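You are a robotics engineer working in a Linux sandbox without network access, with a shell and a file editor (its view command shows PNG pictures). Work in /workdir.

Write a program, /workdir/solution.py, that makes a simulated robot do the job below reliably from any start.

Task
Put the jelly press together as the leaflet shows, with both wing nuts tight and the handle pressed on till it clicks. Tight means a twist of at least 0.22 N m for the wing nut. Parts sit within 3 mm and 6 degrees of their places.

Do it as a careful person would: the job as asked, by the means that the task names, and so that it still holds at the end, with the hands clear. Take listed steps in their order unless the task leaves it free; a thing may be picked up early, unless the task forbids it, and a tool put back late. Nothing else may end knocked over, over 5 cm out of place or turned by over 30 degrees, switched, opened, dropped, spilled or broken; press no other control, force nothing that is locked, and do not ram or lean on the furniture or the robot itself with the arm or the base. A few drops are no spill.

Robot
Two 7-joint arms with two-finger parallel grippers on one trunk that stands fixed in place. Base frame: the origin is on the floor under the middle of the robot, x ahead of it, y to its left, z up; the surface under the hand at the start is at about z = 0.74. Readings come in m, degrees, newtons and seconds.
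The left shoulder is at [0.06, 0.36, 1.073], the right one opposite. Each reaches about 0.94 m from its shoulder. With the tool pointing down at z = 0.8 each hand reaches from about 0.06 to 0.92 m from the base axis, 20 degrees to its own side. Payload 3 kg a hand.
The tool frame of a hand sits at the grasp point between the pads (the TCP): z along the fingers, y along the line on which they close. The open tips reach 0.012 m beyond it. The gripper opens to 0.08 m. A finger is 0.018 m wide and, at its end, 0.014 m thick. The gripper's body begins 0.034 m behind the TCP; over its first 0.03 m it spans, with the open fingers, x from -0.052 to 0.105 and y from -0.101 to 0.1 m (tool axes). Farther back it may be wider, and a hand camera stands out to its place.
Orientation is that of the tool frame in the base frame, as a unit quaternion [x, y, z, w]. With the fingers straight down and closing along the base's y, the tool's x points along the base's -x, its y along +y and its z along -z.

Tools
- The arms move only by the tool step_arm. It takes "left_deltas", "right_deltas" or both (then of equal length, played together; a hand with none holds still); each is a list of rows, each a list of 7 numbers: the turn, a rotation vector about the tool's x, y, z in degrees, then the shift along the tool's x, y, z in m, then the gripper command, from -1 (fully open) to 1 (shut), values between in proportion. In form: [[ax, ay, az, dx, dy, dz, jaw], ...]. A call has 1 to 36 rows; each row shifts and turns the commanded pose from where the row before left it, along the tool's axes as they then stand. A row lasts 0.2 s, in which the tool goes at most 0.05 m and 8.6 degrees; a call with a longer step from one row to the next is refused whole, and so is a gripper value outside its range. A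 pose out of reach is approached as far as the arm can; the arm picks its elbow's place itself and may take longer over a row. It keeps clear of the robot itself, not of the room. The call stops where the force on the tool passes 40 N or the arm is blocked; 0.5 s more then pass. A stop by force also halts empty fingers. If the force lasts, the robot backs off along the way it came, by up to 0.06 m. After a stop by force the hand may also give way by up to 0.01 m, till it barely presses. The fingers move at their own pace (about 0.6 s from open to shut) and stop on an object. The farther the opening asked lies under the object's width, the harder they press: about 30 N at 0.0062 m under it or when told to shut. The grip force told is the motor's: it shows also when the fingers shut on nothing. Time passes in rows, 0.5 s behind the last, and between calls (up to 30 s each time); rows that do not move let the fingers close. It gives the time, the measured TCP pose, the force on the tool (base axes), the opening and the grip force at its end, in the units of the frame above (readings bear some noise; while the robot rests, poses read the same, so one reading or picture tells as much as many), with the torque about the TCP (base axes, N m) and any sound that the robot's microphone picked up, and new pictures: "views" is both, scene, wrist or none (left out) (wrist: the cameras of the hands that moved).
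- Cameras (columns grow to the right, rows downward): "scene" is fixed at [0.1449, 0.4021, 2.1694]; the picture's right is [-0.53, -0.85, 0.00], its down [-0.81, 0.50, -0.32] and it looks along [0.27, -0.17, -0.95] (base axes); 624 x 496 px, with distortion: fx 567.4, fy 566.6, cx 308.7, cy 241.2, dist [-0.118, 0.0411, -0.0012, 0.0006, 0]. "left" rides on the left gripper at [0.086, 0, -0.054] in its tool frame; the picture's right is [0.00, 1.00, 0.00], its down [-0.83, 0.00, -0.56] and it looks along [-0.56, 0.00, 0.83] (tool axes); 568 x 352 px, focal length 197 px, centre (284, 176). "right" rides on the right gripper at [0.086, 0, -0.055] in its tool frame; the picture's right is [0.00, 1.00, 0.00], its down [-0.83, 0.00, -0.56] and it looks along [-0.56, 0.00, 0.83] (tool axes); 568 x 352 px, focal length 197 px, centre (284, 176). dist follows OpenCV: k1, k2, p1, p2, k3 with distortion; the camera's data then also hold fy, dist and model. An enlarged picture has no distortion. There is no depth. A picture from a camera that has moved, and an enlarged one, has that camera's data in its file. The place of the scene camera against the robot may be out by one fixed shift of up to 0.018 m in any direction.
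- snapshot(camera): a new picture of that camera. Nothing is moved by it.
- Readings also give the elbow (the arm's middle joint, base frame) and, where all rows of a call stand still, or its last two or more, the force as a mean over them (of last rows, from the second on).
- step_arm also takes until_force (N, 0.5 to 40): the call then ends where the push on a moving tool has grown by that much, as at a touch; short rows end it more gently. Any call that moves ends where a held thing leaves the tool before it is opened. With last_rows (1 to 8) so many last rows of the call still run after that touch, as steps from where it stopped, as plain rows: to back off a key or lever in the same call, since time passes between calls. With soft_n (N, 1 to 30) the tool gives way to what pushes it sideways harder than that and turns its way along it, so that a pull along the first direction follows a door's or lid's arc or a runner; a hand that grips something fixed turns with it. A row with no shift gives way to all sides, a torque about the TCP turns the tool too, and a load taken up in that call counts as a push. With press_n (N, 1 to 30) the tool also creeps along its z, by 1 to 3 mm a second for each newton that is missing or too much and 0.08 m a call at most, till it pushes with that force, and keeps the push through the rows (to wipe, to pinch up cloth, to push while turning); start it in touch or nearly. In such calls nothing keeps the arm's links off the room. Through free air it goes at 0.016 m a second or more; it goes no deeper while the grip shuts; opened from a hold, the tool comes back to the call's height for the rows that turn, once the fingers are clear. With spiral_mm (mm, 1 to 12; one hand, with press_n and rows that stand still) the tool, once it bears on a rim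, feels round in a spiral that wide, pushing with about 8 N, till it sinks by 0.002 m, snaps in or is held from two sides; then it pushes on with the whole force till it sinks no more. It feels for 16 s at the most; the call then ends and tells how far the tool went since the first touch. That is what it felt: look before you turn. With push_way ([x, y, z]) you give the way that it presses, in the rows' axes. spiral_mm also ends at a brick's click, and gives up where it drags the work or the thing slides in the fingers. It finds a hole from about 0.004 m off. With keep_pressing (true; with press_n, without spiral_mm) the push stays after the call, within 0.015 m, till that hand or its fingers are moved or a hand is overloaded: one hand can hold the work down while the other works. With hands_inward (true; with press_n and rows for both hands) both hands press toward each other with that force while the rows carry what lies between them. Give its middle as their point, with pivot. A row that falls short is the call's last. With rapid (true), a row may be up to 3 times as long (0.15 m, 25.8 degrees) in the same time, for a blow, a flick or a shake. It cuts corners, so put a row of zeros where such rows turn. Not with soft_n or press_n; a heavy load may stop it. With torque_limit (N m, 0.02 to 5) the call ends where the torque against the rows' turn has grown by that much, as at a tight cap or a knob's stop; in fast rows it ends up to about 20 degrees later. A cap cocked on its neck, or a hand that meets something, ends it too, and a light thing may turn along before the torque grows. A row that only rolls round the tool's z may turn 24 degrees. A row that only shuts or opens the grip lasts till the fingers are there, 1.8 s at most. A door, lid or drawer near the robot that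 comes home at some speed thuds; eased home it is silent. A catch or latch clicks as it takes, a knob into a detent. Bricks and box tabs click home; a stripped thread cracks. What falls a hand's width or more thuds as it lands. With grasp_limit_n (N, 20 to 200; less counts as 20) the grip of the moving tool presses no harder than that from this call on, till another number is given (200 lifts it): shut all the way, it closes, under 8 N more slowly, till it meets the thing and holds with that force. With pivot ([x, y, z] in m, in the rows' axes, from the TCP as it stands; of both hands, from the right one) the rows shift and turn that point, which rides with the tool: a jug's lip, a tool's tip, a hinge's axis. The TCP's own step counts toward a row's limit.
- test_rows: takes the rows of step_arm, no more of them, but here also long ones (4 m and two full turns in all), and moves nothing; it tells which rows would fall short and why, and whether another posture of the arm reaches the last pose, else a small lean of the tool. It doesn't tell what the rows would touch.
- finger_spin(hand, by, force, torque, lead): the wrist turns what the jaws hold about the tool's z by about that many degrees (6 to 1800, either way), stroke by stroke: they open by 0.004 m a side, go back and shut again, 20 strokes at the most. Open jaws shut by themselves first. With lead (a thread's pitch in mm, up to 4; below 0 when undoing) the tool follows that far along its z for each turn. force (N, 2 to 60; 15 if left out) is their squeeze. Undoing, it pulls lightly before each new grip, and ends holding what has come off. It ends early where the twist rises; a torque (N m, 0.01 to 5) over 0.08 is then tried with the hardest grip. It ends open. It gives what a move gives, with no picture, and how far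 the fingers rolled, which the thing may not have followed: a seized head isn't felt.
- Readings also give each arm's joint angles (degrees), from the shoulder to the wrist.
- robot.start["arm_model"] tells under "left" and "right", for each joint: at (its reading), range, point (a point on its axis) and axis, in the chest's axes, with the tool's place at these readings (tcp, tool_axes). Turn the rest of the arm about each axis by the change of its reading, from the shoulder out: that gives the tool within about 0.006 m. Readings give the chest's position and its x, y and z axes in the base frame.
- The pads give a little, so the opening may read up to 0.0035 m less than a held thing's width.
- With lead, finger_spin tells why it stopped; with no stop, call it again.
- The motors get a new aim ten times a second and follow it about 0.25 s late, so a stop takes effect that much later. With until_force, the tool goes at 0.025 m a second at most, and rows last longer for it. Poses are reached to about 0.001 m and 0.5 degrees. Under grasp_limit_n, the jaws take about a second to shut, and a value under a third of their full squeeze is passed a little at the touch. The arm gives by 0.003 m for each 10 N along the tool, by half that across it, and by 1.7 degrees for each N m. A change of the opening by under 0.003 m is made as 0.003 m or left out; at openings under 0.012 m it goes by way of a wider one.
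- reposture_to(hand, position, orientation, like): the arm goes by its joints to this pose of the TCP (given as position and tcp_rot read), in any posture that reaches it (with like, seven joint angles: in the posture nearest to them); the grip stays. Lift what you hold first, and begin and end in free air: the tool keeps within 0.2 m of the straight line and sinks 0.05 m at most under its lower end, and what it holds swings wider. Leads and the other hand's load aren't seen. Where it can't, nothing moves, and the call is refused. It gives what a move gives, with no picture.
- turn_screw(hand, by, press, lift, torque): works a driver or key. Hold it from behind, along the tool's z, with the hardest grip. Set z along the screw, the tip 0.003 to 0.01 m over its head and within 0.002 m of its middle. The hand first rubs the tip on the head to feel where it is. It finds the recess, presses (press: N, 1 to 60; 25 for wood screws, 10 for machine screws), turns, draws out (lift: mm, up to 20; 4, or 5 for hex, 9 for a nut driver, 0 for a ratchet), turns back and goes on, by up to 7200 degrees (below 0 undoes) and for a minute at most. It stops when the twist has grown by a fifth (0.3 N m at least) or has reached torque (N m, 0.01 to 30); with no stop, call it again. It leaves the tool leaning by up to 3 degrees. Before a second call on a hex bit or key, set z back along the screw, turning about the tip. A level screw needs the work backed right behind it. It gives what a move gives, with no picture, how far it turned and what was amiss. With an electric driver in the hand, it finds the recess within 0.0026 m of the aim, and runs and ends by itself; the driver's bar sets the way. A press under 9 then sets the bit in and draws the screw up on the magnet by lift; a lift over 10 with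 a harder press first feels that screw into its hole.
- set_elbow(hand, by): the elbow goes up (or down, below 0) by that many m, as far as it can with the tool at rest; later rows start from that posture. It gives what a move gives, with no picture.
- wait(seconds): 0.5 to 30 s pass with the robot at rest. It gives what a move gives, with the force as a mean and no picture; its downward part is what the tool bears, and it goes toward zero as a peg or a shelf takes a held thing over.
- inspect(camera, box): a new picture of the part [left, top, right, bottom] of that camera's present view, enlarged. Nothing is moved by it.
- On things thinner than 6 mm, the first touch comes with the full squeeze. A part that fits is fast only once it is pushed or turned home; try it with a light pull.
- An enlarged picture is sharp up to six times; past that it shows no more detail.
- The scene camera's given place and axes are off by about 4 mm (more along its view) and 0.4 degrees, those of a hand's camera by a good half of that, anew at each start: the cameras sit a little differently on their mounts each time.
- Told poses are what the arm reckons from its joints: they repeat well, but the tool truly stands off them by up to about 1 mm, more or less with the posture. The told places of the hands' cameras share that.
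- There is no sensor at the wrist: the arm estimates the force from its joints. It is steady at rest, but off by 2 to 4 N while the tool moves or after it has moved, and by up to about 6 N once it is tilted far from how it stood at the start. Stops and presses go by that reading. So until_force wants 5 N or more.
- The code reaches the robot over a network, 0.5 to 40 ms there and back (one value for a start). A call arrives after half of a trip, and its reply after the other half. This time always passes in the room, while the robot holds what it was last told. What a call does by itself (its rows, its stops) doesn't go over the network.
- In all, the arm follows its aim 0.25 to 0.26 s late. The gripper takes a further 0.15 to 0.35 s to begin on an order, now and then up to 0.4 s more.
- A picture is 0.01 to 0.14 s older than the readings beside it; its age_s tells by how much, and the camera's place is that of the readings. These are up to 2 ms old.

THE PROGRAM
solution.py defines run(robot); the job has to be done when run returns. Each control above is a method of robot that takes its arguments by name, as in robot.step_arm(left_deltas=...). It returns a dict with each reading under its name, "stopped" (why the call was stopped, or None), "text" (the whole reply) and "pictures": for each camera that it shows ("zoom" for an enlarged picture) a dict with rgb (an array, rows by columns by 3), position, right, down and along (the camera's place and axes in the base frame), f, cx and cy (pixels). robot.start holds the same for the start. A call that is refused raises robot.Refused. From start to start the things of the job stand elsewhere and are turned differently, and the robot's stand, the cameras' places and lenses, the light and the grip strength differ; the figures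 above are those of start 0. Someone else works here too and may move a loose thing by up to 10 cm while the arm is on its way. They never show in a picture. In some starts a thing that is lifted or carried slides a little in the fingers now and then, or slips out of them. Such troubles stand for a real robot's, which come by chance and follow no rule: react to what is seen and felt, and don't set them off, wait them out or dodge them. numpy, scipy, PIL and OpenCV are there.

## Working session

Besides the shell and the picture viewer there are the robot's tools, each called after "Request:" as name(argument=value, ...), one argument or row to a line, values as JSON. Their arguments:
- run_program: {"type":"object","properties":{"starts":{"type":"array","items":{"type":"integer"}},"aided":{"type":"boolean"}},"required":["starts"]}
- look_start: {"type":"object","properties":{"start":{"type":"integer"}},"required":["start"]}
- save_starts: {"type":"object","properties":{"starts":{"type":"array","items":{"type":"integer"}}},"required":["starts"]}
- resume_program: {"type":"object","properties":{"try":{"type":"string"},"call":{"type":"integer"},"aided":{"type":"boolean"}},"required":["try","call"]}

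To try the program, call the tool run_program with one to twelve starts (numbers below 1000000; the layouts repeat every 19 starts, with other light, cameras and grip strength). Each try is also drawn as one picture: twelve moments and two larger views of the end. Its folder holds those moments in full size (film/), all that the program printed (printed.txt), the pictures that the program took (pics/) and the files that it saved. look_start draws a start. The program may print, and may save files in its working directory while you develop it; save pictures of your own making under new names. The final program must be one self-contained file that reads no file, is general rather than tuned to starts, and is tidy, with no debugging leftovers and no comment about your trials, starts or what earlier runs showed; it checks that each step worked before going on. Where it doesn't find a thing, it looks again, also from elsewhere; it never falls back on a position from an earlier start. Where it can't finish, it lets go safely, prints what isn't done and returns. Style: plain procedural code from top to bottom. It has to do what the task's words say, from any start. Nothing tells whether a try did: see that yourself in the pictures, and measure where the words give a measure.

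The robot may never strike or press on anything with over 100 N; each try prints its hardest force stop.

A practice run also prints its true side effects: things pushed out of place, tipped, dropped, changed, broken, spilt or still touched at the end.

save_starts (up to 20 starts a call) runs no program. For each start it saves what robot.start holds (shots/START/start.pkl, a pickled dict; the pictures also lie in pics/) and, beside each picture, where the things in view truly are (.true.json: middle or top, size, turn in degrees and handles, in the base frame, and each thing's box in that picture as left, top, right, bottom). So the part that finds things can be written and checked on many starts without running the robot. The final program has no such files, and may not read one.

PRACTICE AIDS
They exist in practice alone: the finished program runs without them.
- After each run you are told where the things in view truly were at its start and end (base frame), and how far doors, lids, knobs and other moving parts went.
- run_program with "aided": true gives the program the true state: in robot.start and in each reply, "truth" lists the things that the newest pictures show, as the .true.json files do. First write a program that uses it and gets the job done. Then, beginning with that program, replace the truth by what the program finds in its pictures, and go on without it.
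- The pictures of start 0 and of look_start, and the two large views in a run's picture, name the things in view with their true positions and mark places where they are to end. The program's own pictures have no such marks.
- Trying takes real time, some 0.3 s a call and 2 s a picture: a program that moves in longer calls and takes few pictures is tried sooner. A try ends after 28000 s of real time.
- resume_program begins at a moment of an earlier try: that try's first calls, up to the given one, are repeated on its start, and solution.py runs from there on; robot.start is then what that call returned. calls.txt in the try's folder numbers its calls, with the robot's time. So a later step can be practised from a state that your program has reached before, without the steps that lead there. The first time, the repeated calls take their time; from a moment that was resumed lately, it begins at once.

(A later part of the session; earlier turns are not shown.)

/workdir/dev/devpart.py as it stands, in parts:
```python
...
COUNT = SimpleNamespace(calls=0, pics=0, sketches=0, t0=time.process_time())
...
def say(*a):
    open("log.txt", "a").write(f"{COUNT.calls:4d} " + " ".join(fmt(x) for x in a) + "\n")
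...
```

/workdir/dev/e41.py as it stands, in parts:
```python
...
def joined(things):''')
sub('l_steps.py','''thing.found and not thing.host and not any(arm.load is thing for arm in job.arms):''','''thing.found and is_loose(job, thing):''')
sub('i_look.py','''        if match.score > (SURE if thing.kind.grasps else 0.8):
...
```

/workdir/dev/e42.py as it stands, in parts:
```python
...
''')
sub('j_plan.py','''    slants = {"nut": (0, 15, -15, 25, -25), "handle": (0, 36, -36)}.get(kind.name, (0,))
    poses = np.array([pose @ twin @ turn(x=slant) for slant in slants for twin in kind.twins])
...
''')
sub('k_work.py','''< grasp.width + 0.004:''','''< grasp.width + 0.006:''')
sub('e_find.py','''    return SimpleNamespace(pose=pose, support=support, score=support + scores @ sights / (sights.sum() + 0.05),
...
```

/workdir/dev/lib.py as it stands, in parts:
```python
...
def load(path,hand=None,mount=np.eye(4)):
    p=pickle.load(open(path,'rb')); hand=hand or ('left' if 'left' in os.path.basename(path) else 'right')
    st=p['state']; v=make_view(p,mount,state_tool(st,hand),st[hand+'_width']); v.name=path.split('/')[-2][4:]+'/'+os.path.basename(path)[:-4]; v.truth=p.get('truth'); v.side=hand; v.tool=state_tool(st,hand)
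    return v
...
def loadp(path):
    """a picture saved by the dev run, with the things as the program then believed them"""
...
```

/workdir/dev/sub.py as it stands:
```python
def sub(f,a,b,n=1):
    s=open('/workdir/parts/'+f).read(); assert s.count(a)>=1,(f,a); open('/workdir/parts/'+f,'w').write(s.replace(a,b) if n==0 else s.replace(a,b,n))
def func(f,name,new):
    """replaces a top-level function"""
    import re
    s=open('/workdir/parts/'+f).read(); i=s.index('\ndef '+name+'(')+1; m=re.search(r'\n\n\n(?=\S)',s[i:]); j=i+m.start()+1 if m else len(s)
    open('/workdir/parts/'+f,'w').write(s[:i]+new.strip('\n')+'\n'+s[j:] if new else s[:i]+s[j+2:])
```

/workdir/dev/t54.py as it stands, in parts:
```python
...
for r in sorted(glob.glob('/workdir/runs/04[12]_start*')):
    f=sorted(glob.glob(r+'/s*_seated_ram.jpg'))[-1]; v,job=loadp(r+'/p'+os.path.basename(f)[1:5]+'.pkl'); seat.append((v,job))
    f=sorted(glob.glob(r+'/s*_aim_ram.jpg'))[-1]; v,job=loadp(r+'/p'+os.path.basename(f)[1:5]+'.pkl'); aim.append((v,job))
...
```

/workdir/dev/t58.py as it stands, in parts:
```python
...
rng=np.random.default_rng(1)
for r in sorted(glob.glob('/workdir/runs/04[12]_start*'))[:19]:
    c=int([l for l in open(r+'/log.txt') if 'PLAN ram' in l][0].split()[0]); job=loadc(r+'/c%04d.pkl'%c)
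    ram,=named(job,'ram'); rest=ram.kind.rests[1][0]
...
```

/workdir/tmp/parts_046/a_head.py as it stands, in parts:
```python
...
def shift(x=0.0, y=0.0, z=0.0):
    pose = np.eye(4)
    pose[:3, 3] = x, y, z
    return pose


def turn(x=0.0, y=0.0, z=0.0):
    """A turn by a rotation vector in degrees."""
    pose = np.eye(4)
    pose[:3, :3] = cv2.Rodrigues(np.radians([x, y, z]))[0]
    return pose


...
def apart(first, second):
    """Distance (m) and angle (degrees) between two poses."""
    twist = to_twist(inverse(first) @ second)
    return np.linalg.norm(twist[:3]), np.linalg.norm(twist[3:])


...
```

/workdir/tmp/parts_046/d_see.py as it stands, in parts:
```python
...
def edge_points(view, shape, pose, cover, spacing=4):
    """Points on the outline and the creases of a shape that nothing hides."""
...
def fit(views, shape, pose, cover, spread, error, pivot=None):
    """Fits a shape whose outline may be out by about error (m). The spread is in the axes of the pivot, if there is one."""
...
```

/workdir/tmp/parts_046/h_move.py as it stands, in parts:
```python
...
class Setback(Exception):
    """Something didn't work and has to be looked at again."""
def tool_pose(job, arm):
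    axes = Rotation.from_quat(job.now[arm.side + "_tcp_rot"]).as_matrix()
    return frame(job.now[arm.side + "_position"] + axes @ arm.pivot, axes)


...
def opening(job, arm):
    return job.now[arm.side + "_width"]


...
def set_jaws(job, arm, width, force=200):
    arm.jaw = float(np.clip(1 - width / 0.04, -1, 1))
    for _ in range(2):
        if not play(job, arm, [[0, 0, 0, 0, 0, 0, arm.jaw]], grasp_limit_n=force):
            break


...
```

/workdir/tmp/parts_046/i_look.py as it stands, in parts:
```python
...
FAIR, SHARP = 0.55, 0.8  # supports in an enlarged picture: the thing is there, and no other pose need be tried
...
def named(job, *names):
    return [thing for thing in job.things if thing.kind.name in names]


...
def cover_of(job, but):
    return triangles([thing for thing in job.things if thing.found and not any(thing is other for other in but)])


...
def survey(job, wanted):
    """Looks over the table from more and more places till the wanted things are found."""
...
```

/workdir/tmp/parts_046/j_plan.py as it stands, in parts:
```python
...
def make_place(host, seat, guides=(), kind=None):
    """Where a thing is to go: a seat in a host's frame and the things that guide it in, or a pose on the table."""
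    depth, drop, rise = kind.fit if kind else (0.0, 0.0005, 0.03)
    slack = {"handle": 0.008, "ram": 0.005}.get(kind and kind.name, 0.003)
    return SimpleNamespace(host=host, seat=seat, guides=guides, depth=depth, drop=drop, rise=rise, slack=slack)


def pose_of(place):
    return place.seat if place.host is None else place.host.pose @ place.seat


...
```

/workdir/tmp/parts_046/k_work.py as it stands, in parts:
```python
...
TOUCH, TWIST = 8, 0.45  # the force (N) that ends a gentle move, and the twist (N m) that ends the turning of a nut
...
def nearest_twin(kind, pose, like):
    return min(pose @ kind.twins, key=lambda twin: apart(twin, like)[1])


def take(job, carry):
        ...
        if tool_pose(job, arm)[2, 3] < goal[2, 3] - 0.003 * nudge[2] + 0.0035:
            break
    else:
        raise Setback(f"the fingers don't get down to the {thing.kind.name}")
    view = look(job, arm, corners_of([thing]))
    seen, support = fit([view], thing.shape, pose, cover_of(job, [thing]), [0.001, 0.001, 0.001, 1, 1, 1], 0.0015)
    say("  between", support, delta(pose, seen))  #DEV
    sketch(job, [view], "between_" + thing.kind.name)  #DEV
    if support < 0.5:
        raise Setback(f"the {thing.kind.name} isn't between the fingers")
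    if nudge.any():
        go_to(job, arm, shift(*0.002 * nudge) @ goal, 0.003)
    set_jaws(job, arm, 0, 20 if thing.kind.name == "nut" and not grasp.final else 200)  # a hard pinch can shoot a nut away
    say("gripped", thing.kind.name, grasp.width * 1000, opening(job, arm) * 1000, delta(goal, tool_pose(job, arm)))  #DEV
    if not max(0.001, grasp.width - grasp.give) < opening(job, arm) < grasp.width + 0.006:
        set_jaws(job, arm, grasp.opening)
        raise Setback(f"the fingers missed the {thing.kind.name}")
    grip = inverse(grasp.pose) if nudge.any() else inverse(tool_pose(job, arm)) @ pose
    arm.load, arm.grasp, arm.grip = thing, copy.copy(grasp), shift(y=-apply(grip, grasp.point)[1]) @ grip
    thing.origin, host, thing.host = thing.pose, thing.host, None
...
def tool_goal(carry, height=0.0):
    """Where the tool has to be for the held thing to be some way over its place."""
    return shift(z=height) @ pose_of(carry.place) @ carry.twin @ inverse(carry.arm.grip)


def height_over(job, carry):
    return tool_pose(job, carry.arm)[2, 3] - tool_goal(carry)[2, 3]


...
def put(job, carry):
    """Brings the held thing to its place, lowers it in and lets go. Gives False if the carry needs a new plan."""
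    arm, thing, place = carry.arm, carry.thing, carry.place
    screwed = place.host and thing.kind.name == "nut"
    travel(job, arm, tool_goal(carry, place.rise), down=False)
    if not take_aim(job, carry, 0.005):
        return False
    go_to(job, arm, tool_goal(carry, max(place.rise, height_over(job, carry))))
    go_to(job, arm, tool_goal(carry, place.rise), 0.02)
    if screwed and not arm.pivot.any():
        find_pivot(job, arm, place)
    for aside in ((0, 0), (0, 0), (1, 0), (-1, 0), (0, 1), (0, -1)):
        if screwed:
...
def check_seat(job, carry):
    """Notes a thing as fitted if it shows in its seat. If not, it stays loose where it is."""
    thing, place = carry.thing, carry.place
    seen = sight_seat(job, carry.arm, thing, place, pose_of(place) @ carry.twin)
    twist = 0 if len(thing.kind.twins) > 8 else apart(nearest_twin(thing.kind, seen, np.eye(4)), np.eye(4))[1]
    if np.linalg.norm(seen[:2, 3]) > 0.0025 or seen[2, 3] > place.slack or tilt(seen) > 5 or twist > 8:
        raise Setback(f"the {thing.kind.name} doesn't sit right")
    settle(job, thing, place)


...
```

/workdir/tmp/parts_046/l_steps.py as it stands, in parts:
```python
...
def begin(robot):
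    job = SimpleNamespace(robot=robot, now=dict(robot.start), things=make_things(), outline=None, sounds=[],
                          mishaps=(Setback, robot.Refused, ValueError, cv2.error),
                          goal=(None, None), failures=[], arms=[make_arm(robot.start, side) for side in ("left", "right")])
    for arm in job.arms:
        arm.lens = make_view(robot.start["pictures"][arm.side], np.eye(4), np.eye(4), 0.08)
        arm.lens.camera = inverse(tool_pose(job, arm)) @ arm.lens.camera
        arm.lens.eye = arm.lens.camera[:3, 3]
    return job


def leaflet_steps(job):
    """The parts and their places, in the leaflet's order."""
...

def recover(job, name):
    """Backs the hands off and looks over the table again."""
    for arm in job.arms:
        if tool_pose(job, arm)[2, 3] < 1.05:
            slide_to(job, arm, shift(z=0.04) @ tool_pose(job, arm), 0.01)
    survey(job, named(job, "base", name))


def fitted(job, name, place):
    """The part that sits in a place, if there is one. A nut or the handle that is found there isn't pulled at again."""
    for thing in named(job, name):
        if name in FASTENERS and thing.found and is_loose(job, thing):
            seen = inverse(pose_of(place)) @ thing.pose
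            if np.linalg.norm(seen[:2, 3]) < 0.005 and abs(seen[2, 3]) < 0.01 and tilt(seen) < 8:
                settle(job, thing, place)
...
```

View /workdir/tmp/mont_a.png

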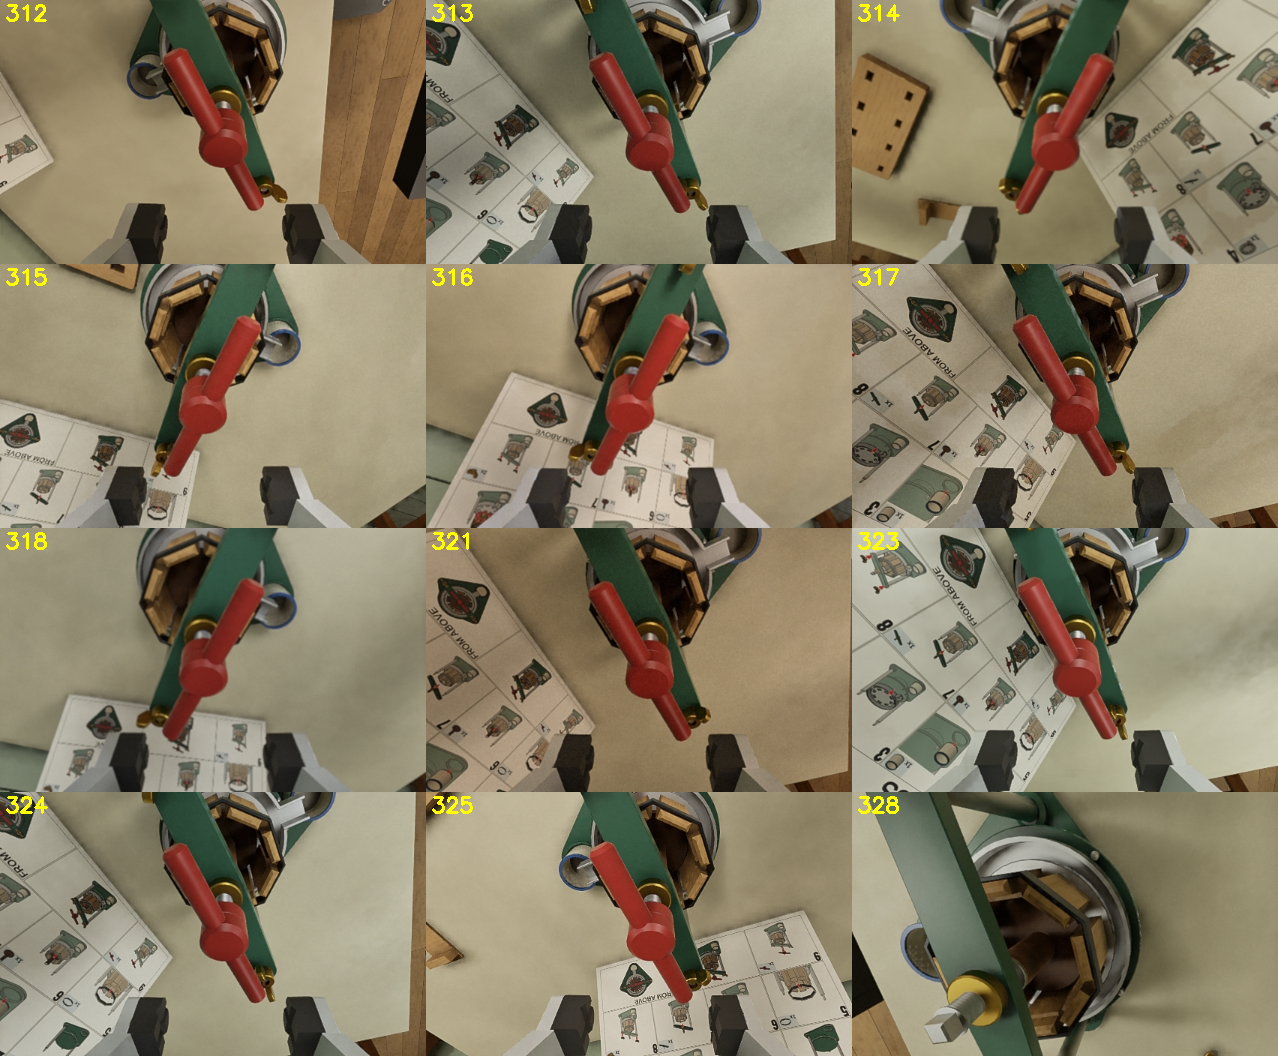

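```bash
cd /workdir/dev; cat > t59.py <<'EOF'
from lib import *
import collections,re
true=collections.defaultdict(list); false=collections.defaultdict(list)
runs=sorted(glob.glob('/workdir/runs/04[12]_start*'))
for r in runs:
    sup={int(l.split()[0]):float(l.split()[2]) for l in open(r+'/log.txt') if ' seated ' in l}
    for f in glob.glob(r+'/s*_seated_*.jpg'):
        n=int(os.path.basename(f)[1:5]); 
        if n in sup: true[f.split('_')[-1][:-4]].append(sup[n])
for k,v in true.items(): print('full',k,np.percentile(v,[0,5,25,50]).round(2))
for r in runs[:14]:
    F=lambda k:sorted(glob.glob(r+'/s*_%s.jpg'%k))
    for name,f,k in (('cup',F('aim_cup')[0],0),('pan',F('seated_cup')[-1],0),('stave',F('seated_pan')[-1],0),('stave',F('seated_stave')[-2],7),('hoop',F('seated_stave')[-1],0),('hoop',F('aim_hoop')[0],0),('ram',F('seated_hoop')[-1],0),('beam',F('seated_ram')[-1],0),('nut',F('seated_beam')[-1],0),('nut',F('seated_beam')[-1],1),('handle',F('seated_beam')[-1],0)):
        v,job=loadp(r+'/p'+os.path.basename(f)[1:5]+'.pkl'); place=[s for s in leaflet_steps(job) if s[0]==name][k][1]
        thing=[t for t in named(job,name) if t.host is not place.host][-1]; guess=pose_of(place)
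        cover=cover_of(job,[] if thing.held else [thing]); spread=[0.002,0.002,0.003,3,3,5]
        if len(edge_points(v,thing.shape,guess,cover)[0])<40: continue
        pose,su=fit([v],thing.shape,guess,cover,spread,0.0008)
        others=[guess]+([guess@shift(z=z)@turn(z=y) for z in (0,0.005) for y in range(0,180,20)] if name=='nut' else [])
        for p in others:
            o=fit([v],thing.shape,p,cover,spread,0.003)
            if o[1]>su+0.06: pose,su=o
        false[name].append(su)
for k,v in false.items(): print('empty',k,len(v),np.percentile(v,[50,75,90,100]).round(2))
EOF
timeout 400 python t59.py; cat devpart.py | head -16; sed -n '/^def checkpoint/,$p' devpart.py | tail -n +10; ls
```

```text
full nut [0.88 0.91 0.92 0.94]
full handle [0.87 0.9  0.93 0.94]
full stave [0.65 0.8  0.86 0.9 ]
full pan [0.78 0.84 0.86 0.89]
full beam [0.82 0.83 0.89 0.92]
full hoop [0.78 0.8  0.88 0.9 ]
full cup [0.92 0.92 0.94 0.94]
full ram [0.64 0.7  0.74 0.77]
empty cup 14 [0.8  0.89 0.91 0.93]
empty pan 14 [0.17 0.2  0.25 0.34]
empty stave 13 [0.5  0.59 0.59 0.6 ]
empty hoop 28 [0.51 0.6  0.64 0.69]
empty ram 14 [0.5  0.52 0.53 0.57]
empty beam 14 [0.27 0.31 0.32 0.36]
empty nut 28 [0.43 0.52 0.55 0.65]
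empty handle 14 [0.36 0.51 0.6  0.69]


# ---- development only
import pickle, time
COUNT = SimpleNamespace(calls=0, pics=0, sketches=0, t0=time.process_time())
def fmt(a):
    if isinstance(a, np.ndarray) and a.shape == (4, 4): return f"[{a[0,3]:.4f} {a[1,3]:.4f} {a[2,3]:.4f} h{heading(a[:,0]):.0f} t{tilt(a):.0f}]"
    if isinstance(a, (np.ndarray, list, tuple)): return "(" + " ".join(f"{x:.1f}" for x in a) + ")"
    if isinstance(a, (float, np.floating)): return f"{a:.2f}"
    return str(a)
def say(*a):
    open("log.txt", "a").write(f"{COUNT.calls:4d} " + " ".join(fmt(x) for x in a) + "\n")
def delta(a, b):
    t = to_twist(inverse(a) @ b)
    return np.r_[t[:3] * 1000, t[3:]]
def trace(job, arm, control, arguments):
colours.py
colours2.py
devpart.py
drop.py
dropflow.py
droptest.py
e30.py
e31.py
e35.py
e36.py
e37.py
e38.py
e39.py
e40.py
e41.py
e42.py
e43.py
e44.py
e45.py
explib.py
fitlib.py
hunt.py
lib.py
m_base.py
m_left.py
m_misc.py
m_pads.py
m_pads2.py
m_pads3.py
m_right.py
mkquick.py
mkresume.py
names.py
quick.py
resume.py
sheet.py
show.py
show2.py
slides.py
slips.py
sub.py
t1.py
t10.py
t11.py
t12.py
t13.py
t14.py
t15.py
t16.py
t17.py
t18.py
t2.py
t20.py
t21.py
t22.py
t23.py
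t24.py
t25.py
t26.py
t3.py
t30.py
t31.py
t32.py
t33.py
t34.py
t35.py
t36.py
t37.py
t4.py
t40.py
t41.py
t42.py
t43.py
t44.py
t45.py
t46.py
t47.py
t48.py
t49.py
t5.py
t50.py
t51.py
t52.py
t53.py
t54.py
t55.py
t56.py
t57.py
t58.py
t59.py
t6.py
t7.py
t8.py
t9.py
tight.py
tight2.py
x_go.py
x_nut.py
x_nut2.py
x_nut3.py
x_nut4.py
x_nut5.py
x_nut6.py
x_pan.py
x_refuse.py
x_smoke.py
x_survey.py
```

```bash
cd /workdir; cat > /tmp/ed.py <<'EOF'
import sys
sys.path.insert(0,'dev')
from sub import *
func('l_steps.py','recover','''
def recover(job, name):
    """Backs the hands off and looks over the table again. A part lost over its seat may have dropped into it."""
    for arm in job.arms:
        if tool_pose(job, arm)[2, 3] < 1.05:
            slide_to(job, arm, shift(z=0.04) @ tool_pose(job, arm), 0.01)
    carry, job.carry = job.carry, None
    lost = carry and carry.place.host and not carry.thing.found
    if lost and np.linalg.norm((tool_pose(job, carry.arm) - tool_goal(carry))[:2, 3]) < 0.03:
        set_jaws(job, carry.arm, carry.grasp.opening)
        check_seat(job, carry)
    else:
        survey(job, named(job, "base", name))
''')
sub('l_steps.py','outline=None, sounds=[],','outline=None, sounds=[], carry=None,')
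sub('k_work.py','''    screwed = place.host and thing.kind.name == "nut"
''','''    job.carry, screwed = carry, place.host and thing.kind.name == "nut"
''')
sub('k_work.py','''    if support < 0.5:
        thing.host, thing.found, thing.fell = None, False, thing.pose
        raise Setback(f"the {thing.kind.name} doesn't show in its seat")
''','''    if support < (0.5 if thing.found else SHARP):
        thing.host, thing.found, thing.fell = None, False, thing.pose
        raise Setback(f"the {thing.kind.name} doesn't show in its seat")
    thing.found = True
''')
EOF
python /tmp/ed.py; cat > dev/seatdrop.py <<'EOF'


class Enough(BaseException):
    pass
TEST = SimpleNamespace(dropped=set(), variant=0, high=False)
_steps, _aim, _slide, _command = leaflet_steps, take_aim, slide_to, command
def leaflet_steps(job):
    S = _steps(job); h = int(sum(job.robot.start["left_joint angles"]) * 10 + job.robot.start["pictures"]["left"]["f"] * 10)
    TEST.variant, TEST.high = h % 3 == 0, (h // 3) % 3 == 0
    print("variant", TEST.variant, "high", TEST.high)
    return S[1:12] if TEST.variant else [S[0], S[12], S[13], S[15]]
def let_go(job, arm):
    name = arm.load.kind.name
    if name in TEST.dropped or not job.carry.place.host: return
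    if name == "stave" and sum(t.host is job.carry.place.host for t in named(job, "stave")) < 7: return
    TEST.dropped.add(name); say("DROP", name, height_over(job, job.carry) * 1000); print("DROP", name)
    jaw = float(np.clip(1 - (opening(job, arm) + 0.007) / 0.04, -1, 1))
    job.robot.step_arm(**{arm.side + "_deltas": [[0] * 6 + [jaw]] * 4 + [[0] * 6 + [1]] * 6}, views="none"); COUNT.calls += 1
def take_aim(job, carry, error):
    ok = _aim(job, carry, error)
    if ok and TEST.high and error == 0.002 and carry.thing.kind.name in ("beam", "hoop", "stave", "cup"): let_go(job, carry.arm)
    return ok
def slide_to(job, arm, goal, step=0.03, **options):
    if arm.load and step == 0.002 and options.get("until_force") == TOUCH: let_go(job, arm)
    return _slide(job, arm, goal, step, **options)
def command(job, arm, control, **arguments):
    if job.now["clock"] > 720: raise Enough()
    return _command(job, arm, control, **arguments)
_run = run
def run(robot):
    try: _run(robot)
    except Enough: print("time limit of the test")
EOF
grep -n "job.carry\|\.carry" parts/*.py; sed -n '/^def sight_seat/,/^def check_seat/p' parts/k_work.py; python build.py dev/seatdrop.py; python - <<'EOF'
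import pickle,glob
for s in range(19):
    try: st=pickle.load(open(f'/workdir/shots/{s}/start.pkl','rb'))
    except Exception as e: print(s,e); continue
    h=int(sum(st["left_joint angles"])*10+st["pictures"]["left"]["f"]*10); print(s,h%3==0,(h//3)%3==0,end=' | ')
EOF
```

```text
parts/k_work.py:160:    job.carry, screwed = carry, place.host and thing.kind.name == "nut"
parts/l_steps.py:31:    carry, job.carry = job.carry, None
def sight_seat(job, arm, thing, place, guess):
    """Looks at a thing in its seat. Gives its pose in the seat's frame."""
    thing.pose, guess = guess, inverse(place.host.pose) @ guess
    view = look(job, arm, corners_of([thing]), 0.03)
    sight_place(job, place, view, 0.002)
    guess, cover, spread = place.host.pose @ guess, cover_of(job, [thing]), [0.002, 0.002, 0.003, 3, 3, 5]
    thing.pose, support = fit([view], thing.shape, guess, cover, spread, 0.0008)
    others = [guess]
    if thing.kind.name == "nut" and support < SHARP:
        others += [pose_of(place) @ shift(z=z) @ turn(z=yaw) for z in (0, 0.005) for yaw in range(0, 180, 20)]
    for pose in others:
        other = fit([view], thing.shape, pose, cover, spread, 0.003)
        if other[1] > support + 0.06:
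            thing.pose, support = other
    say("  seated", support, delta(nearest_twin(thing.kind, pose_of(place), guess), thing.pose))  #DEV
    sketch(job, [view], "seated_" + thing.kind.name)  #DEV
    if support < (0.5 if thing.found else SHARP):
        thing.host, thing.found, thing.fell = None, False, thing.pose
        raise Setback(f"the {thing.kind.name} doesn't show in its seat")
    thing.found = True
    return inverse(pose_of(place)) @ thing.pose


def check_seat(job, carry):
2039 lines
0 False True | 1 True True | 2 True True | 3 False True | 4 False False | 5 False True | 6 False False | 7 True False | 8 False False | 9 False True | 10 False False | 11 False True | 12 False False | 13 False True | 14 True False | 15 False False | 16 False True | 17 True True | 18 False True | 
```

```bash
cd /workdir; cat > /tmp/ed.py <<'EOF'
import sys
sys.path.insert(0,'dev')
from sub import *
sub('j_plan.py','{"handle": 0.008, "ram": 0.005}','{"ram": 0.005, "nut": 0.011, "handle": 0.008}')
sub('k_work.py','''    twist = 0 if len(thing.kind.twins) > 8 else apart(nearest_twin(thing.kind, seen, np.eye(4)), np.eye(4))[1]
''','''    twist = 0 if thing.kind.name in ("cup", "ram", "nut") else apart(nearest_twin(thing.kind, seen, np.eye(4)), np.eye(4))[1]
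''')
EOF
python /tmp/ed.py; python build.py dev/seatdrop.py
```

```text
2039 lines
```

Request:
run_program(
  starts=[0,1,3,4,6,7,8,12,14,15],
  aided=true,
)

```text
start 0: the program ran to its end; ended at 632 s after 311 calls; force stops 0; side effects: none; picture: runs/047_start0/film.png
truly, at the start (base frame, m): press base middle [0.729, 0.16, 0.852], turned -89.0 degrees; juice cup middle [0.495, 0.428, 0.763], turned 120.0 degrees; juice pan middle [0.759, 0.42, 0.752], turned -174.0 degrees; oak stave middle [0.475, -0.057, 0.794], turned 2.0 degrees; oak stave middle [0.478, -0.119, 0.794], turned 2.0 degrees; oak stave middle [0.48, -0.181, 0.794], turned 2.0 degrees; oak stave middle [0.482, -0.243, 0.794], turned 2.0 degrees; oak stave middle [0.535, -0.055, 0.794], turned 2.0 degrees; oak stave middle [0.538, -0.117, 0.794], turned 2.0 degrees; oak stave middle [0.54, -0.179, 0.794], turned 2.0 degrees; oak stave middle [0.542, -0.241, 0.794], turned 2.0 degrees; basket hoop middle [0.72, -0.066, 0.748], turned -105.0 degrees; press ram middle [0.511, 0.549, 0.788], turned 83.0 degrees; cross beam middle [0.7, -0.316, 0.793], turned -41.0 degrees; wing nut middle [0.859, 0.561, 0.749], turned -10.0 degrees; wing nut middle [0.667, -0.177, 0.749], turned 37.0 degrees
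truly, at the end (base frame, m): press base middle [0.729, 0.161, 0.852], turned -88.0 degrees; juice cup middle [0.648, 0.158, 0.774], turned 77.0 degrees; juice pan middle [0.759, 0.42, 0.752], turned -174.0 degrees; oak stave middle [0.475, -0.057, 0.794], turned 2.0 degrees; oak stave middle [0.478, -0.119, 0.794], turned 2.0 degrees; oak stave middle [0.48, -0.181, 0.794], turned 2.0 degrees; oak stave middle [0.482, -0.243, 0.794], turned 2.0 degrees; oak stave middle [0.535, -0.055, 0.794], turned 2.0 degrees; oak stave middle [0.538, -0.117, 0.794], turned 2.0 degrees; oak stave middle [0.54, -0.179, 0.794], turned 2.0 degrees; oak stave middle [0.542, -0.241, 0.794], turned 2.0 degrees; basket hoop middle [0.72, -0.066, 0.748], turned -105.0 degrees; press ram middle [0.511, 0.549, 0.788], turned 83.0 degrees; cross beam middle [0.765, 0.162, 0.961], turned -88.0 degrees; wing nut middle [0.859, 0.561, 0.749], turned -10.0 degrees; wing nut middle [0.763, 0.257, 0.965], turned -65.0 degrees
variant False high True
DROP cup
Looking again: the cup slipped out of the fingers.
DROP beam
Looking again: the beam slipped out of the fingers.
DROP nut
DROP handle
Looking again: the handle slipped out of the fingers.
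The press is put together.

start 1: the program ran to its end; ended at 721 s after 397 calls; force stops 0; side effects: none; picture: runs/047_start1/film.png
truly, at the start (base frame, m): press base middle [0.652, 0.0, 0.852], turned -90.0 degrees; juice cup middle [0.481, 0.051, 0.763], turned 46.0 degrees; juice pan middle [0.717, 0.27, 0.752], turned 155.0 degrees; oak stave middle [0.488, -0.168, 0.794], turned -2.0 degrees; oak stave middle [0.486, -0.23, 0.794], turned -2.0 degrees; oak stave middle [0.484, -0.292, 0.794], turned -2.0 degrees; oak stave middle [0.481, -0.354, 0.794], turned -2.0 degrees; oak stave middle [0.548, -0.17, 0.794], turned -2.0 degrees; oak stave middle [0.546, -0.232, 0.794], turned -2.0 degrees; oak stave middle [0.543, -0.294, 0.794], turned -2.0 degrees; oak stave middle [0.541, -0.356, 0.794], turned -2.0 degrees; basket hoop middle [0.679, -0.209, 0.748], turned -85.0 degrees; press ram middle [0.546, 0.275, 0.788], turned -159.0 degrees; cross beam middle [0.747, -0.475, 0.781], turned -169.0 degrees; wing nut middle [0.73, 0.462, 0.749], turned 149.0 degrees; wing nut middle [0.752, -0.329, 0.749], turned -134.0 degrees
truly, at the end (base frame, m): press base middle [0.652, 0.0, 0.852], turned -90.0 degrees; juice cup middle [0.481, 0.051, 0.763], turned 46.0 degrees; juice pan middle [0.674, 0.0, 0.816], turned -90.0 degrees; oak stave middle [0.687, 0.047, 0.856], turned -91.0 degrees; oak stave middle [0.72, -0.033, 0.856], turned -45.0 degrees; oak stave middle [0.654, -0.033, 0.856], turned 45.0 degrees; oak stave middle [0.734, 0.0, 0.856], turned 0.0 degrees; oak stave middle [0.687, -0.047, 0.856], turned -90.0 degrees; oak stave middle [0.545, -0.232, 0.794], turned -3.0 degrees; oak stave middle [0.721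, 0.034, 0.856], turned -135.0 degrees; oak stave middle [0.654, 0.034, 0.856], turned -45.0 degrees; basket hoop middle [0.679, -0.209, 0.748], turned -85.0 degrees; press ram middle [0.546, 0.275, 0.788], turned -159.0 degrees; cross beam middle [0.747, -0.475, 0.781], turned -169.0 degrees; wing nut middle [0.73, 0.462, 0.749], turned 149.0 degrees; wing nut middle [0.752, -0.329, 0.749], turned -134.0 degrees
variant True high True
Looking again: the pan slipped out of the fingers.
Looking again: the pan slipped out of the fingers.
DROP pan
Looking again: the pan slipped out of the fingers.
Looking again: the pan doesn't sit right.
Looking again: the stave slipped out of the fingers.
Looking again: the stave isn't as it was.
time limit of the test

start 3: the program ran to its end; ended at 635 s after 285 calls; force stops 0; side effects: none; picture: runs/047_start3/film.png
truly, at the start (base frame, m): press base middle [0.614, 0.0, 0.852], turned -92.0 degrees; juice cup middle [0.51, 0.267, 0.763], turned -128.0 degrees; juice pan middle [0.671, 0.234, 0.752], turned -90.0 degrees; oak stave middle [0.426, -0.218, 0.794], turned -1.0 degrees; oak stave middle [0.425, -0.28, 0.794], turned -1.0 degrees; oak stave middle [0.424, -0.342, 0.794], turned -1.0 degrees; oak stave middle [0.423, -0.404, 0.794], turned -1.0 degrees; oak stave middle [0.486, -0.219, 0.794], turned -1.0 degrees; oak stave middle [0.485, -0.281, 0.794], turned -1.0 degrees; oak stave middle [0.484, -0.343, 0.794], turned -1.0 degrees; oak stave middle [0.483, -0.405, 0.794], turned -1.0 degrees; basket hoop middle [0.64, -0.206, 0.748], turned -93.0 degrees; press ram middle [0.657, 0.432, 0.788], turned 97.0 degrees; cross beam middle [0.633, -0.488, 0.781], turned 9.0 degrees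; wing nut middle [0.606, 0.504, 0.749], turned -1.0 degrees; wing nut middle [0.795, -0.061, 0.749], turned -95.0 degrees
truly, at the end (base frame, m): press base middle [0.614, 0.001, 0.852], turned -92.0 degrees; juice cup middle [0.532, 0.004, 0.774], turned -161.0 degrees; juice pan middle [0.671, 0.234, 0.752], turned -90.0 degrees; oak stave middle [0.426, -0.218, 0.794], turned -1.0 degrees; oak stave middle [0.425, -0.28, 0.794], turned -1.0 degrees; oak stave middle [0.424, -0.342, 0.794], turned -1.0 degrees; oak stave middle [0.423, -0.404, 0.794], turned -1.0 degrees; oak stave middle [0.486, -0.219, 0.794], turned -1.0 degrees; oak stave middle [0.485, -0.281, 0.794], turned -1.0 degrees; oak stave middle [0.484, -0.343, 0.794], turned -1.0 degrees; oak stave middle [0.483, -0.405, 0.794], turned -1.0 degrees; basket hoop middle [0.64, -0.206, 0.748], turned -93.0 degrees; press ram middle [0.506, 0.364, 0.788], turned 86.0 degrees; cross beam middle [0.65, -0.001, 0.961], turned 87.0 degrees; wing nut middle [0.654, 0.094, 0.965], turned 70.0 degrees; wing nut middle [0.795, -0.061, 0.749], turned -95.0 degrees
variant False high True
DROP cup
Looking again: the cup slipped out of the fingers.
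DROP beam
Looking again: the beam slipped out of the fingers.
Looking again: the nut isn't between the fingers.
DROP nut
DROP handle
The press is put together.

start 4: the program ran to its end; ended at 617 s after 309 calls; force stops 0; side effects: none; picture: runs/047_start4/film.png
truly, at the start (base frame, m): press base middle [0.565, 0.08, 0.852], turned -88.0 degrees; juice cup middle [0.522, 0.301, 0.763], turned -55.0 degrees; juice pan middle [0.7, 0.348, 0.752], turned 156.0 degrees; oak stave middle [0.439, -0.137, 0.794], turned 6.0 degrees; oak stave middle [0.445, -0.198, 0.794], turned 6.0 degrees; oak stave middle [0.451, -0.26, 0.794], turned 6.0 degrees; oak stave middle [0.457, -0.322, 0.794], turned 6.0 degrees; oak stave middle [0.499, -0.131, 0.794], turned 6.0 degrees; oak stave middle [0.505, -0.193, 0.794], turned 6.0 degrees; oak stave middle [0.511, -0.254, 0.794], turned 6.0 degrees; oak stave middle [0.516, -0.316, 0.794], turned 6.0 degrees; basket hoop middle [0.634, -0.131, 0.748], turned -95.0 degrees; press ram middle [0.508, 0.579, 0.788], turned -77.0 degrees; cross beam middle [0.858, -0.291, 0.757], turned 117.0 degrees; wing nut middle [0.507, 0.494, 0.749], turned -146.0 degrees; wing nut middle [0.628, -0.43, 0.749], turned 125.0 degrees
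truly, at the end (base frame, m): press base middle [0.565, 0.08, 0.852], turned -88.0 degrees; juice cup middle [0.484, 0.076, 0.774], turned -68.0 degrees; juice pan middle [0.7, 0.348, 0.752], turned 156.0 degrees; oak stave middle [0.439, -0.137, 0.794], turned 6.0 degrees; oak stave middle [0.445, -0.198, 0.794], turned 6.0 degrees; oak stave middle [0.451, -0.26, 0.794], turned 6.0 degrees; oak stave middle [0.457, -0.322, 0.794], turned 6.0 degrees; oak stave middle [0.499, -0.131, 0.794], turned 6.0 degrees; oak stave middle [0.505, -0.193, 0.794], turned 6.0 degrees; oak stave middle [0.511, -0.254, 0.794], turned 6.0 degrees; oak stave middle [0.516, -0.316, 0.794], turned 6.0 degrees; basket hoop middle [0.634, -0.131, 0.748], turned -95.0 degrees; press ram middle [0.508, 0.579, 0.788], turned -77.0 degrees; cross beam middle [0.602, 0.081, 0.961], turned 92.0 degrees; wing nut middle [0.598, 0.176, 0.965], turned -67.0 degrees; wing nut middle [0.628, -0.43, 0.749], turned 125.0 degrees
variant False high False
DROP cup
DROP beam
Looking again: the beam slipped out of the fingers.
DROP nut
Looking again: the handle isn't between the fingers.
DROP handle
Looking again: the handle slipped out of the fingers.
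The press is put together.

start 6: the program ran to its end; ended at 582 s after 284 calls; force stops 0; side effects: none; picture: runs/047_start6/film.png
truly, at the start (base frame, m): press base middle [0.571, 0.089, 0.852], turned -95.0 degrees; juice cup middle [0.409, 0.3, 0.763], turned 64.0 degrees; juice pan middle [0.58, 0.343, 0.752], turned -107.0 degrees; oak stave middle [0.385, -0.12, 0.794], turned 1.0 degrees; oak stave middle [0.386, -0.182, 0.794], turned 1.0 degrees; oak stave middle [0.386, -0.244, 0.794], turned 1.0 degrees; oak stave middle [0.387, -0.306, 0.794], turned 1.0 degrees; oak stave middle [0.445, -0.119, 0.794], turned 1.0 degrees; oak stave middle [0.446, -0.181, 0.794], turned 1.0 degrees; oak stave middle [0.446, -0.243, 0.794], turned 1.0 degrees; oak stave middle [0.447, -0.305, 0.794], turned 1.0 degrees; basket hoop middle [0.562, -0.12, 0.748], turned -81.0 degrees; press ram middle [0.555, 0.526, 0.788], turned -163.0 degrees; cross beam middle [0.845, -0.169, 0.786], turned -3.0 degrees; wing nut middle [0.726, 0.413, 0.749], turned 10.0 degrees; wing nut middle [0.599, -0.274, 0.749], turned -51.0 degrees
truly, at the end (base frame, m): press base middle [0.571, 0.089, 0.852], turned -95.0 degrees; juice cup middle [0.49, 0.096, 0.774], turned 33.0 degrees; juice pan middle [0.58, 0.343, 0.752], turned -107.0 degrees; oak stave middle [0.385, -0.12, 0.794], turned 1.0 degrees; oak stave middle [0.386, -0.182, 0.794], turned 1.0 degrees; oak stave middle [0.386, -0.244, 0.794], turned 1.0 degrees; oak stave middle [0.387, -0.306, 0.794], turned 1.0 degrees; oak stave middle [0.445, -0.119, 0.794], turned 1.0 degrees; oak stave middle [0.446, -0.181, 0.794], turned 1.0 degrees; oak stave middle [0.446, -0.243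, 0.794], turned 1.0 degrees; oak stave middle [0.447, -0.305, 0.794], turned 1.0 degrees; basket hoop middle [0.562, -0.12, 0.748], turned -81.0 degrees; press ram middle [0.555, 0.526, 0.788], turned -163.0 degrees; cross beam middle [0.608, 0.085, 0.961], turned 85.0 degrees; wing nut middle [0.616, 0.18, 0.965], turned 98.0 degrees; wing nut middle [0.599, -0.274, 0.749], turned -51.0 degrees
variant False high False
DROP cup
DROP beam
Looking again: the beam slipped out of the fingers.
DROP nut
DROP handle
Looking again: the handle slipped out of the fingers.
The press is put together.

start 7: the program ran to its end; ended at 721 s after 377 calls; force stops 0; side effects: none; picture: runs/047_start7/film.png
truly, at the start (base frame, m): press base middle [0.53, 0.136, 0.852], turned 86.0 degrees; juice cup middle [0.455, 0.327, 0.763], turned 155.0 degrees; juice pan middle [0.662, 0.428, 0.752], turned -67.0 degrees; oak stave middle [0.443, -0.057, 0.794], turned 0.0 degrees; oak stave middle [0.443, -0.119, 0.794], turned 0.0 degrees; oak stave middle [0.443, -0.181, 0.794], turned 0.0 degrees; oak stave middle [0.443, -0.243, 0.794], turned 0.0 degrees; oak stave middle [0.503, -0.057, 0.794], turned 0.0 degrees; oak stave middle [0.503, -0.119, 0.794], turned 0.0 degrees; oak stave middle [0.503, -0.181, 0.794], turned 0.0 degrees; oak stave middle [0.503, -0.243, 0.794], turned 0.0 degrees; basket hoop middle [0.62, -0.074, 0.748], turned -79.0 degrees; press ram middle [0.697, 0.601, 0.788], turned 89.0 degrees; cross beam middle [0.655, -0.186, 0.781], turned -1.0 degrees; wing nut middle [0.422, 0.466, 0.749], turned -113.0 degrees; wing nut middle [0.687, -0.342, 0.749], turned 178.0 degrees
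truly, at the end (base frame, m): press base middle [0.53, 0.136, 0.852], turned 86.0 degrees; juice cup middle [0.455, 0.327, 0.763], turned 155.0 degrees; juice pan middle [0.508, 0.139, 0.816], turned 86.0 degrees; oak stave middle [0.525, 0.104, 0.856], turned -49.0 degrees; oak stave middle [0.463, 0.175, 0.856], turned 131.0 degrees; oak stave middle [0.497, 0.186, 0.856], turned -95.0 degrees; oak stave middle [0.443, -0.243, 0.794], turned 0.0 degrees; oak stave middle [0.503, -0.057, 0.794], turned 0.0 degrees; oak stave middle [0.459, 0.108, 0.856], turned 41.0 degrees; oak stave middle [0.503, -0.181, 0.794], turned 0.0 degrees; oak stave middle [0.491, 0.093, 0.856], turned 86.0 degrees; basket hoop middle [0.62, -0.074, 0.748], turned -79.0 degrees; press ram middle [0.697, 0.601, 0.788], turned 89.0 degrees; cross beam middle [0.655, -0.186, 0.781], turned -1.0 degrees; wing nut middle [0.422, 0.466, 0.749], turned -113.0 degrees; wing nut middle [0.687, -0.342, 0.749], turned 178.0 degrees
variant True high False
DROP pan
Looking again: the pan slipped out of the fingers.
Looking again: the pan doesn't show in its seat.
Looking again: the fingers don't get down to the pan.
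Looking again: the fingers don't get down to the pan.
Looking again: the fingers don't get down to the pan.
Looking again: the fingers don't get down to the pan.
time limit of the test

start 8: the program ran to its end; ended at 621 s after 315 calls; force stops 0; side effects: none; picture: runs/047_start8/film.png
truly, at the start (base frame, m): press base middle [0.566, 0.077, 0.852], turned 104.0 degrees; juice cup middle [0.731, 0.298, 0.763], turned 170.0 degrees; juice pan middle [0.567, 0.337, 0.752], turned 176.0 degrees; oak stave middle [0.456, -0.193, 0.794], turned -1.0 degrees; oak stave middle [0.455, -0.255, 0.794], turned -1.0 degrees; oak stave middle [0.454, -0.317, 0.794], turned -1.0 degrees; oak stave middle [0.453, -0.379, 0.794], turned -1.0 degrees; oak stave middle [0.516, -0.194, 0.794], turned -1.0 degrees; oak stave middle [0.515, -0.256, 0.794], turned -1.0 degrees; oak stave middle [0.514, -0.318, 0.794], turned -1.0 degrees; oak stave middle [0.513, -0.38, 0.794], turned -1.0 degrees; basket hoop middle [0.676, -0.142, 0.748], turned -94.0 degrees; press ram middle [0.49, 0.515, 0.788], turned -15.0 degrees; cross beam middle [0.804, -0.434, 0.757], turned -161.0 degrees; wing nut middle [0.614, 0.54, 0.749], turned 7.0 degrees; wing nut middle [0.794, -0.074, 0.749], turned -69.0 degrees
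truly, at the end (base frame, m): press base middle [0.566, 0.077, 0.852], turned 104.0 degrees; juice cup middle [0.646, 0.096, 0.774], turned 171.0 degrees; juice pan middle [0.567, 0.337, 0.752], turned 176.0 degrees; oak stave middle [0.456, -0.193, 0.794], turned -1.0 degrees; oak stave middle [0.455, -0.255, 0.794], turned -1.0 degrees; oak stave middle [0.454, -0.317, 0.794], turned -1.0 degrees; oak stave middle [0.453, -0.379, 0.794], turned -1.0 degrees; oak stave middle [0.516, -0.194, 0.794], turned -1.0 degrees; oak stave middle [0.515, -0.256, 0.794], turned -1.0 degrees; oak stave middle [0.514, -0.318, 0.794], turned -1.0 degrees; oak stave middle [0.513, -0.38, 0.794], turned -1.0 degrees; basket hoop middle [0.676, -0.142, 0.748], turned -94.0 degrees; press ram middle [0.49, 0.515, 0.788], turned -15.0 degrees; cross beam middle [0.531, 0.068, 0.961], turned 104.0 degrees; wing nut middle [0.642, 0.597, 0.749], turned -20.0 degrees; wing nut middle [0.554, -0.024, 0.965], turned 80.0 degrees
variant False high False
DROP cup
DROP beam
Looking again: the beam slipped out of the fingers.
Looking again: the nut isn't between the fingers.
DROP nut
DROP handle
The press is put together.

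start 12: the program ran to its end; ended at 696 s after 336 calls; force stops 0; side effects: none; picture: runs/047_start12/film.png
truly, at the start (base frame, m): press base middle [0.593, 0.152, 0.852], turned -175.0 degrees; juice cup middle [0.398, 0.105, 0.763], turned -114.0 degrees; juice pan middle [0.548, 0.408, 0.752], turned 84.0 degrees; oak stave middle [0.325, -0.065, 0.794], turned 6.0 degrees; oak stave middle [0.331, -0.127, 0.794], turned 6.0 degrees; oak stave middle [0.338, -0.188, 0.794], turned 6.0 degrees; oak stave middle [0.345, -0.25, 0.794], turned 6.0 degrees; oak stave middle [0.384, -0.059, 0.794], turned 6.0 degrees; oak stave middle [0.391, -0.12, 0.794], turned 6.0 degrees; oak stave middle [0.398, -0.182, 0.794], turned 6.0 degrees; oak stave middle [0.405, -0.244, 0.794], turned 6.0 degrees; basket hoop middle [0.528, -0.143, 0.748], turned -108.0 degrees; press ram middle [0.627, 0.598, 0.788], turned 56.0 degrees; cross beam middle [0.658, -0.361, 0.782], turned 145.0 degrees; wing nut middle [0.385, 0.251, 0.749], turned 169.0 degrees; wing nut middle [0.318, 0.157, 0.749], turned -55.0 degrees
truly, at the end (base frame, m): press base middle [0.597, 0.152, 0.852], turned -177.0 degrees; juice cup middle [0.593, 0.234, 0.774], turned -82.0 degrees; juice pan middle [0.548, 0.408, 0.752], turned 84.0 degrees; oak stave middle [0.325, -0.065, 0.794], turned 6.0 degrees; oak stave middle [0.331, -0.127, 0.794], turned 6.0 degrees; oak stave middle [0.338, -0.188, 0.794], turned 6.0 degrees; oak stave middle [0.345, -0.25, 0.794], turned 6.0 degrees; oak stave middle [0.384, -0.059, 0.794], turned 6.0 degrees; oak stave middle [0.391, -0.12, 0.794], turned 6.0 degrees; oak stave middle [0.398, -0.182, 0.794], turned 6.0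 degrees; oak stave middle [0.405, -0.244, 0.794], turned 6.0 degrees; basket hoop middle [0.528, -0.143, 0.748], turned -108.0 degrees; press ram middle [0.627, 0.598, 0.788], turned 56.0 degrees; cross beam middle [0.599, 0.116, 0.961], turned -177.0 degrees; wing nut middle [0.693, 0.12, 0.965], turned -67.0 degrees; wing nut middle [0.318, 0.157, 0.749], turned -55.0 degrees
variant False high False
DROP cup
DROP beam
Looking again: the beam slipped out of the fingers.
Looking again: the left hand didn't get through.
Looking again: the nut slipped out of the fingers.
DROP nut
DROP handle
The press is put together.

start 14: the program ran to its end; ended at 721 s after 393 calls; force stops 0; side effects: none; picture: runs/047_start14/film.png
truly, at the start (base frame, m): press base middle [0.477, 0.081, 0.852], turned 176.0 degrees; juice cup middle [0.309, 0.283, 0.763], turned 79.0 degrees; juice pan middle [0.483, 0.52, 0.752], turned -40.0 degrees; oak stave middle [0.336, -0.092, 0.794], turned -7.0 degrees; oak stave middle [0.328, -0.153, 0.794], turned -7.0 degrees; oak stave middle [0.321, -0.215, 0.794], turned -7.0 degrees; oak stave middle [0.314, -0.276, 0.794], turned -7.0 degrees; oak stave middle [0.395, -0.099, 0.794], turned -7.0 degrees; oak stave middle [0.388, -0.16, 0.794], turned -7.0 degrees; oak stave middle [0.38, -0.222, 0.794], turned -7.0 degrees; oak stave middle [0.373, -0.283, 0.794], turned -7.0 degrees; basket hoop middle [0.525, -0.133, 0.748], turned 18.0 degrees; press ram middle [0.689, 0.52, 0.788], turned 99.0 degrees; cross beam middle [0.565, -0.393, 0.757], turned 42.0 degrees; wing nut middle [0.593, 0.324, 0.749], turned -89.0 degrees; wing nut middle [0.683, -0.177, 0.749], turned -133.0 degrees
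truly, at the end (base frame, m): press base middle [0.477, 0.081, 0.852], turned 176.0 degrees; juice cup middle [0.309, 0.283, 0.763], turned 79.0 degrees; juice pan middle [0.473, 0.059, 0.816], turned 175.0 degrees; oak stave middle [0.505, 0.075, 0.857], turned 40.0 degrees; oak stave middle [0.438, 0.019, 0.857], turned 40.0 degrees; oak stave middle [0.428, 0.051, 0.857], turned -5.0 degrees; oak stave middle [0.476, 0.09, 0.857], turned 85.0 degrees; oak stave middle [0.444, 0.081, 0.857], turned -50.0 degrees; oak stave middle [0.499, 0.013, 0.86], turned 130.0 degrees; oak stave middle [0.515, 0.043, 0.859], turned 175.0 degrees; oak stave middle [0.467, 0.004, 0.86], turned 85.0 degrees; basket hoop middle [0.472, 0.046, 0.851], turned 130.0 degrees; press ram middle [0.689, 0.52, 0.788], turned 99.0 degrees; cross beam middle [0.565, -0.393, 0.757], turned 42.0 degrees; wing nut middle [0.593, 0.324, 0.749], turned -89.0 degrees; wing nut middle [0.683, -0.177, 0.749], turned -133.0 degrees
variant True high False
DROP pan
Looking again: the pan slipped out of the fingers.
Looking again: the pan doesn't sit right.
Looking again: the seat of the pan is hidden.
DROP stave
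Looking again: the stave slipped out of the fingers.
DROP hoop
Looking again: the hoop slipped out of the fingers.
Looking again: the hoop doesn't show in its seat.
Looking again: the fingers missed the hoop.
time limit of the test

start 15: the program ran to its end; ended at 492 s after 241 calls; force stops 0; side effects: none; picture: runs/047_start15/film.png
truly, at the start (base frame, m): press base middle [0.557, -0.006, 0.852], turned 5.0 degrees; juice cup middle [0.523, 0.394, 0.763], turned -166.0 degrees; juice pan middle [0.677, 0.255, 0.752], turned 175.0 degrees; oak stave middle [0.425, -0.22, 0.794], turned 13.0 degrees; oak stave middle [0.439, -0.28, 0.794], turned 13.0 degrees; oak stave middle [0.453, -0.341, 0.794], turned 13.0 degrees; oak stave middle [0.467, -0.401, 0.794], turned 13.0 degrees; oak stave middle [0.484, -0.206, 0.794], turned 13.0 degrees; oak stave middle [0.498, -0.267, 0.794], turned 13.0 degrees; oak stave middle [0.511, -0.327, 0.794], turned 13.0 degrees; oak stave middle [0.525, -0.388, 0.794], turned 13.0 degrees; basket hoop middle [0.623, -0.215, 0.748], turned -90.0 degrees; press ram middle [0.649, 0.464, 0.788], turned 60.0 degrees; cross beam middle [0.567, -0.493, 0.781], turned -180.0 degrees; wing nut middle [0.547, 0.233, 0.749], turned -123.0 degrees; wing nut middle [0.695, -0.356, 0.749], turned -173.0 degrees
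truly, at the end (base frame, m): press base middle [0.557, -0.006, 0.852], turned 5.0 degrees; juice cup middle [0.564, -0.087, 0.774], turned 140.0 degrees; juice pan middle [0.677, 0.255, 0.752], turned 175.0 degrees; oak stave middle [0.425, -0.22, 0.794], turned 13.0 degrees; oak stave middle [0.439, -0.28, 0.794], turned 13.0 degrees; oak stave middle [0.453, -0.341, 0.794], turned 13.0 degrees; oak stave middle [0.467, -0.401, 0.794], turned 13.0 degrees; oak stave middle [0.484, -0.206, 0.794], turned 13.0 degrees; oak stave middle [0.498, -0.267, 0.794], turned 13.0 degrees; oak stave middle [0.511, -0.327, 0.794], turned 13.0 degrees; oak stave middle [0.525, -0.388, 0.794], turned 13.0 degrees; basket hoop middle [0.623, -0.215, 0.748], turned -90.0 degrees; press ram middle [0.649, 0.464, 0.788], turned 60.0 degrees; cross beam middle [0.554, 0.03, 0.961], turned 5.0 degrees; wing nut middle [0.459, 0.022, 0.965], turned -99.0 degrees; wing nut middle [0.695, -0.356, 0.749], turned -173.0 degrees
variant False high False
DROP cup
DROP beam
Looking again: the beam slipped out of the fingers.
DROP nut
DROP handle
The press is put together.
```

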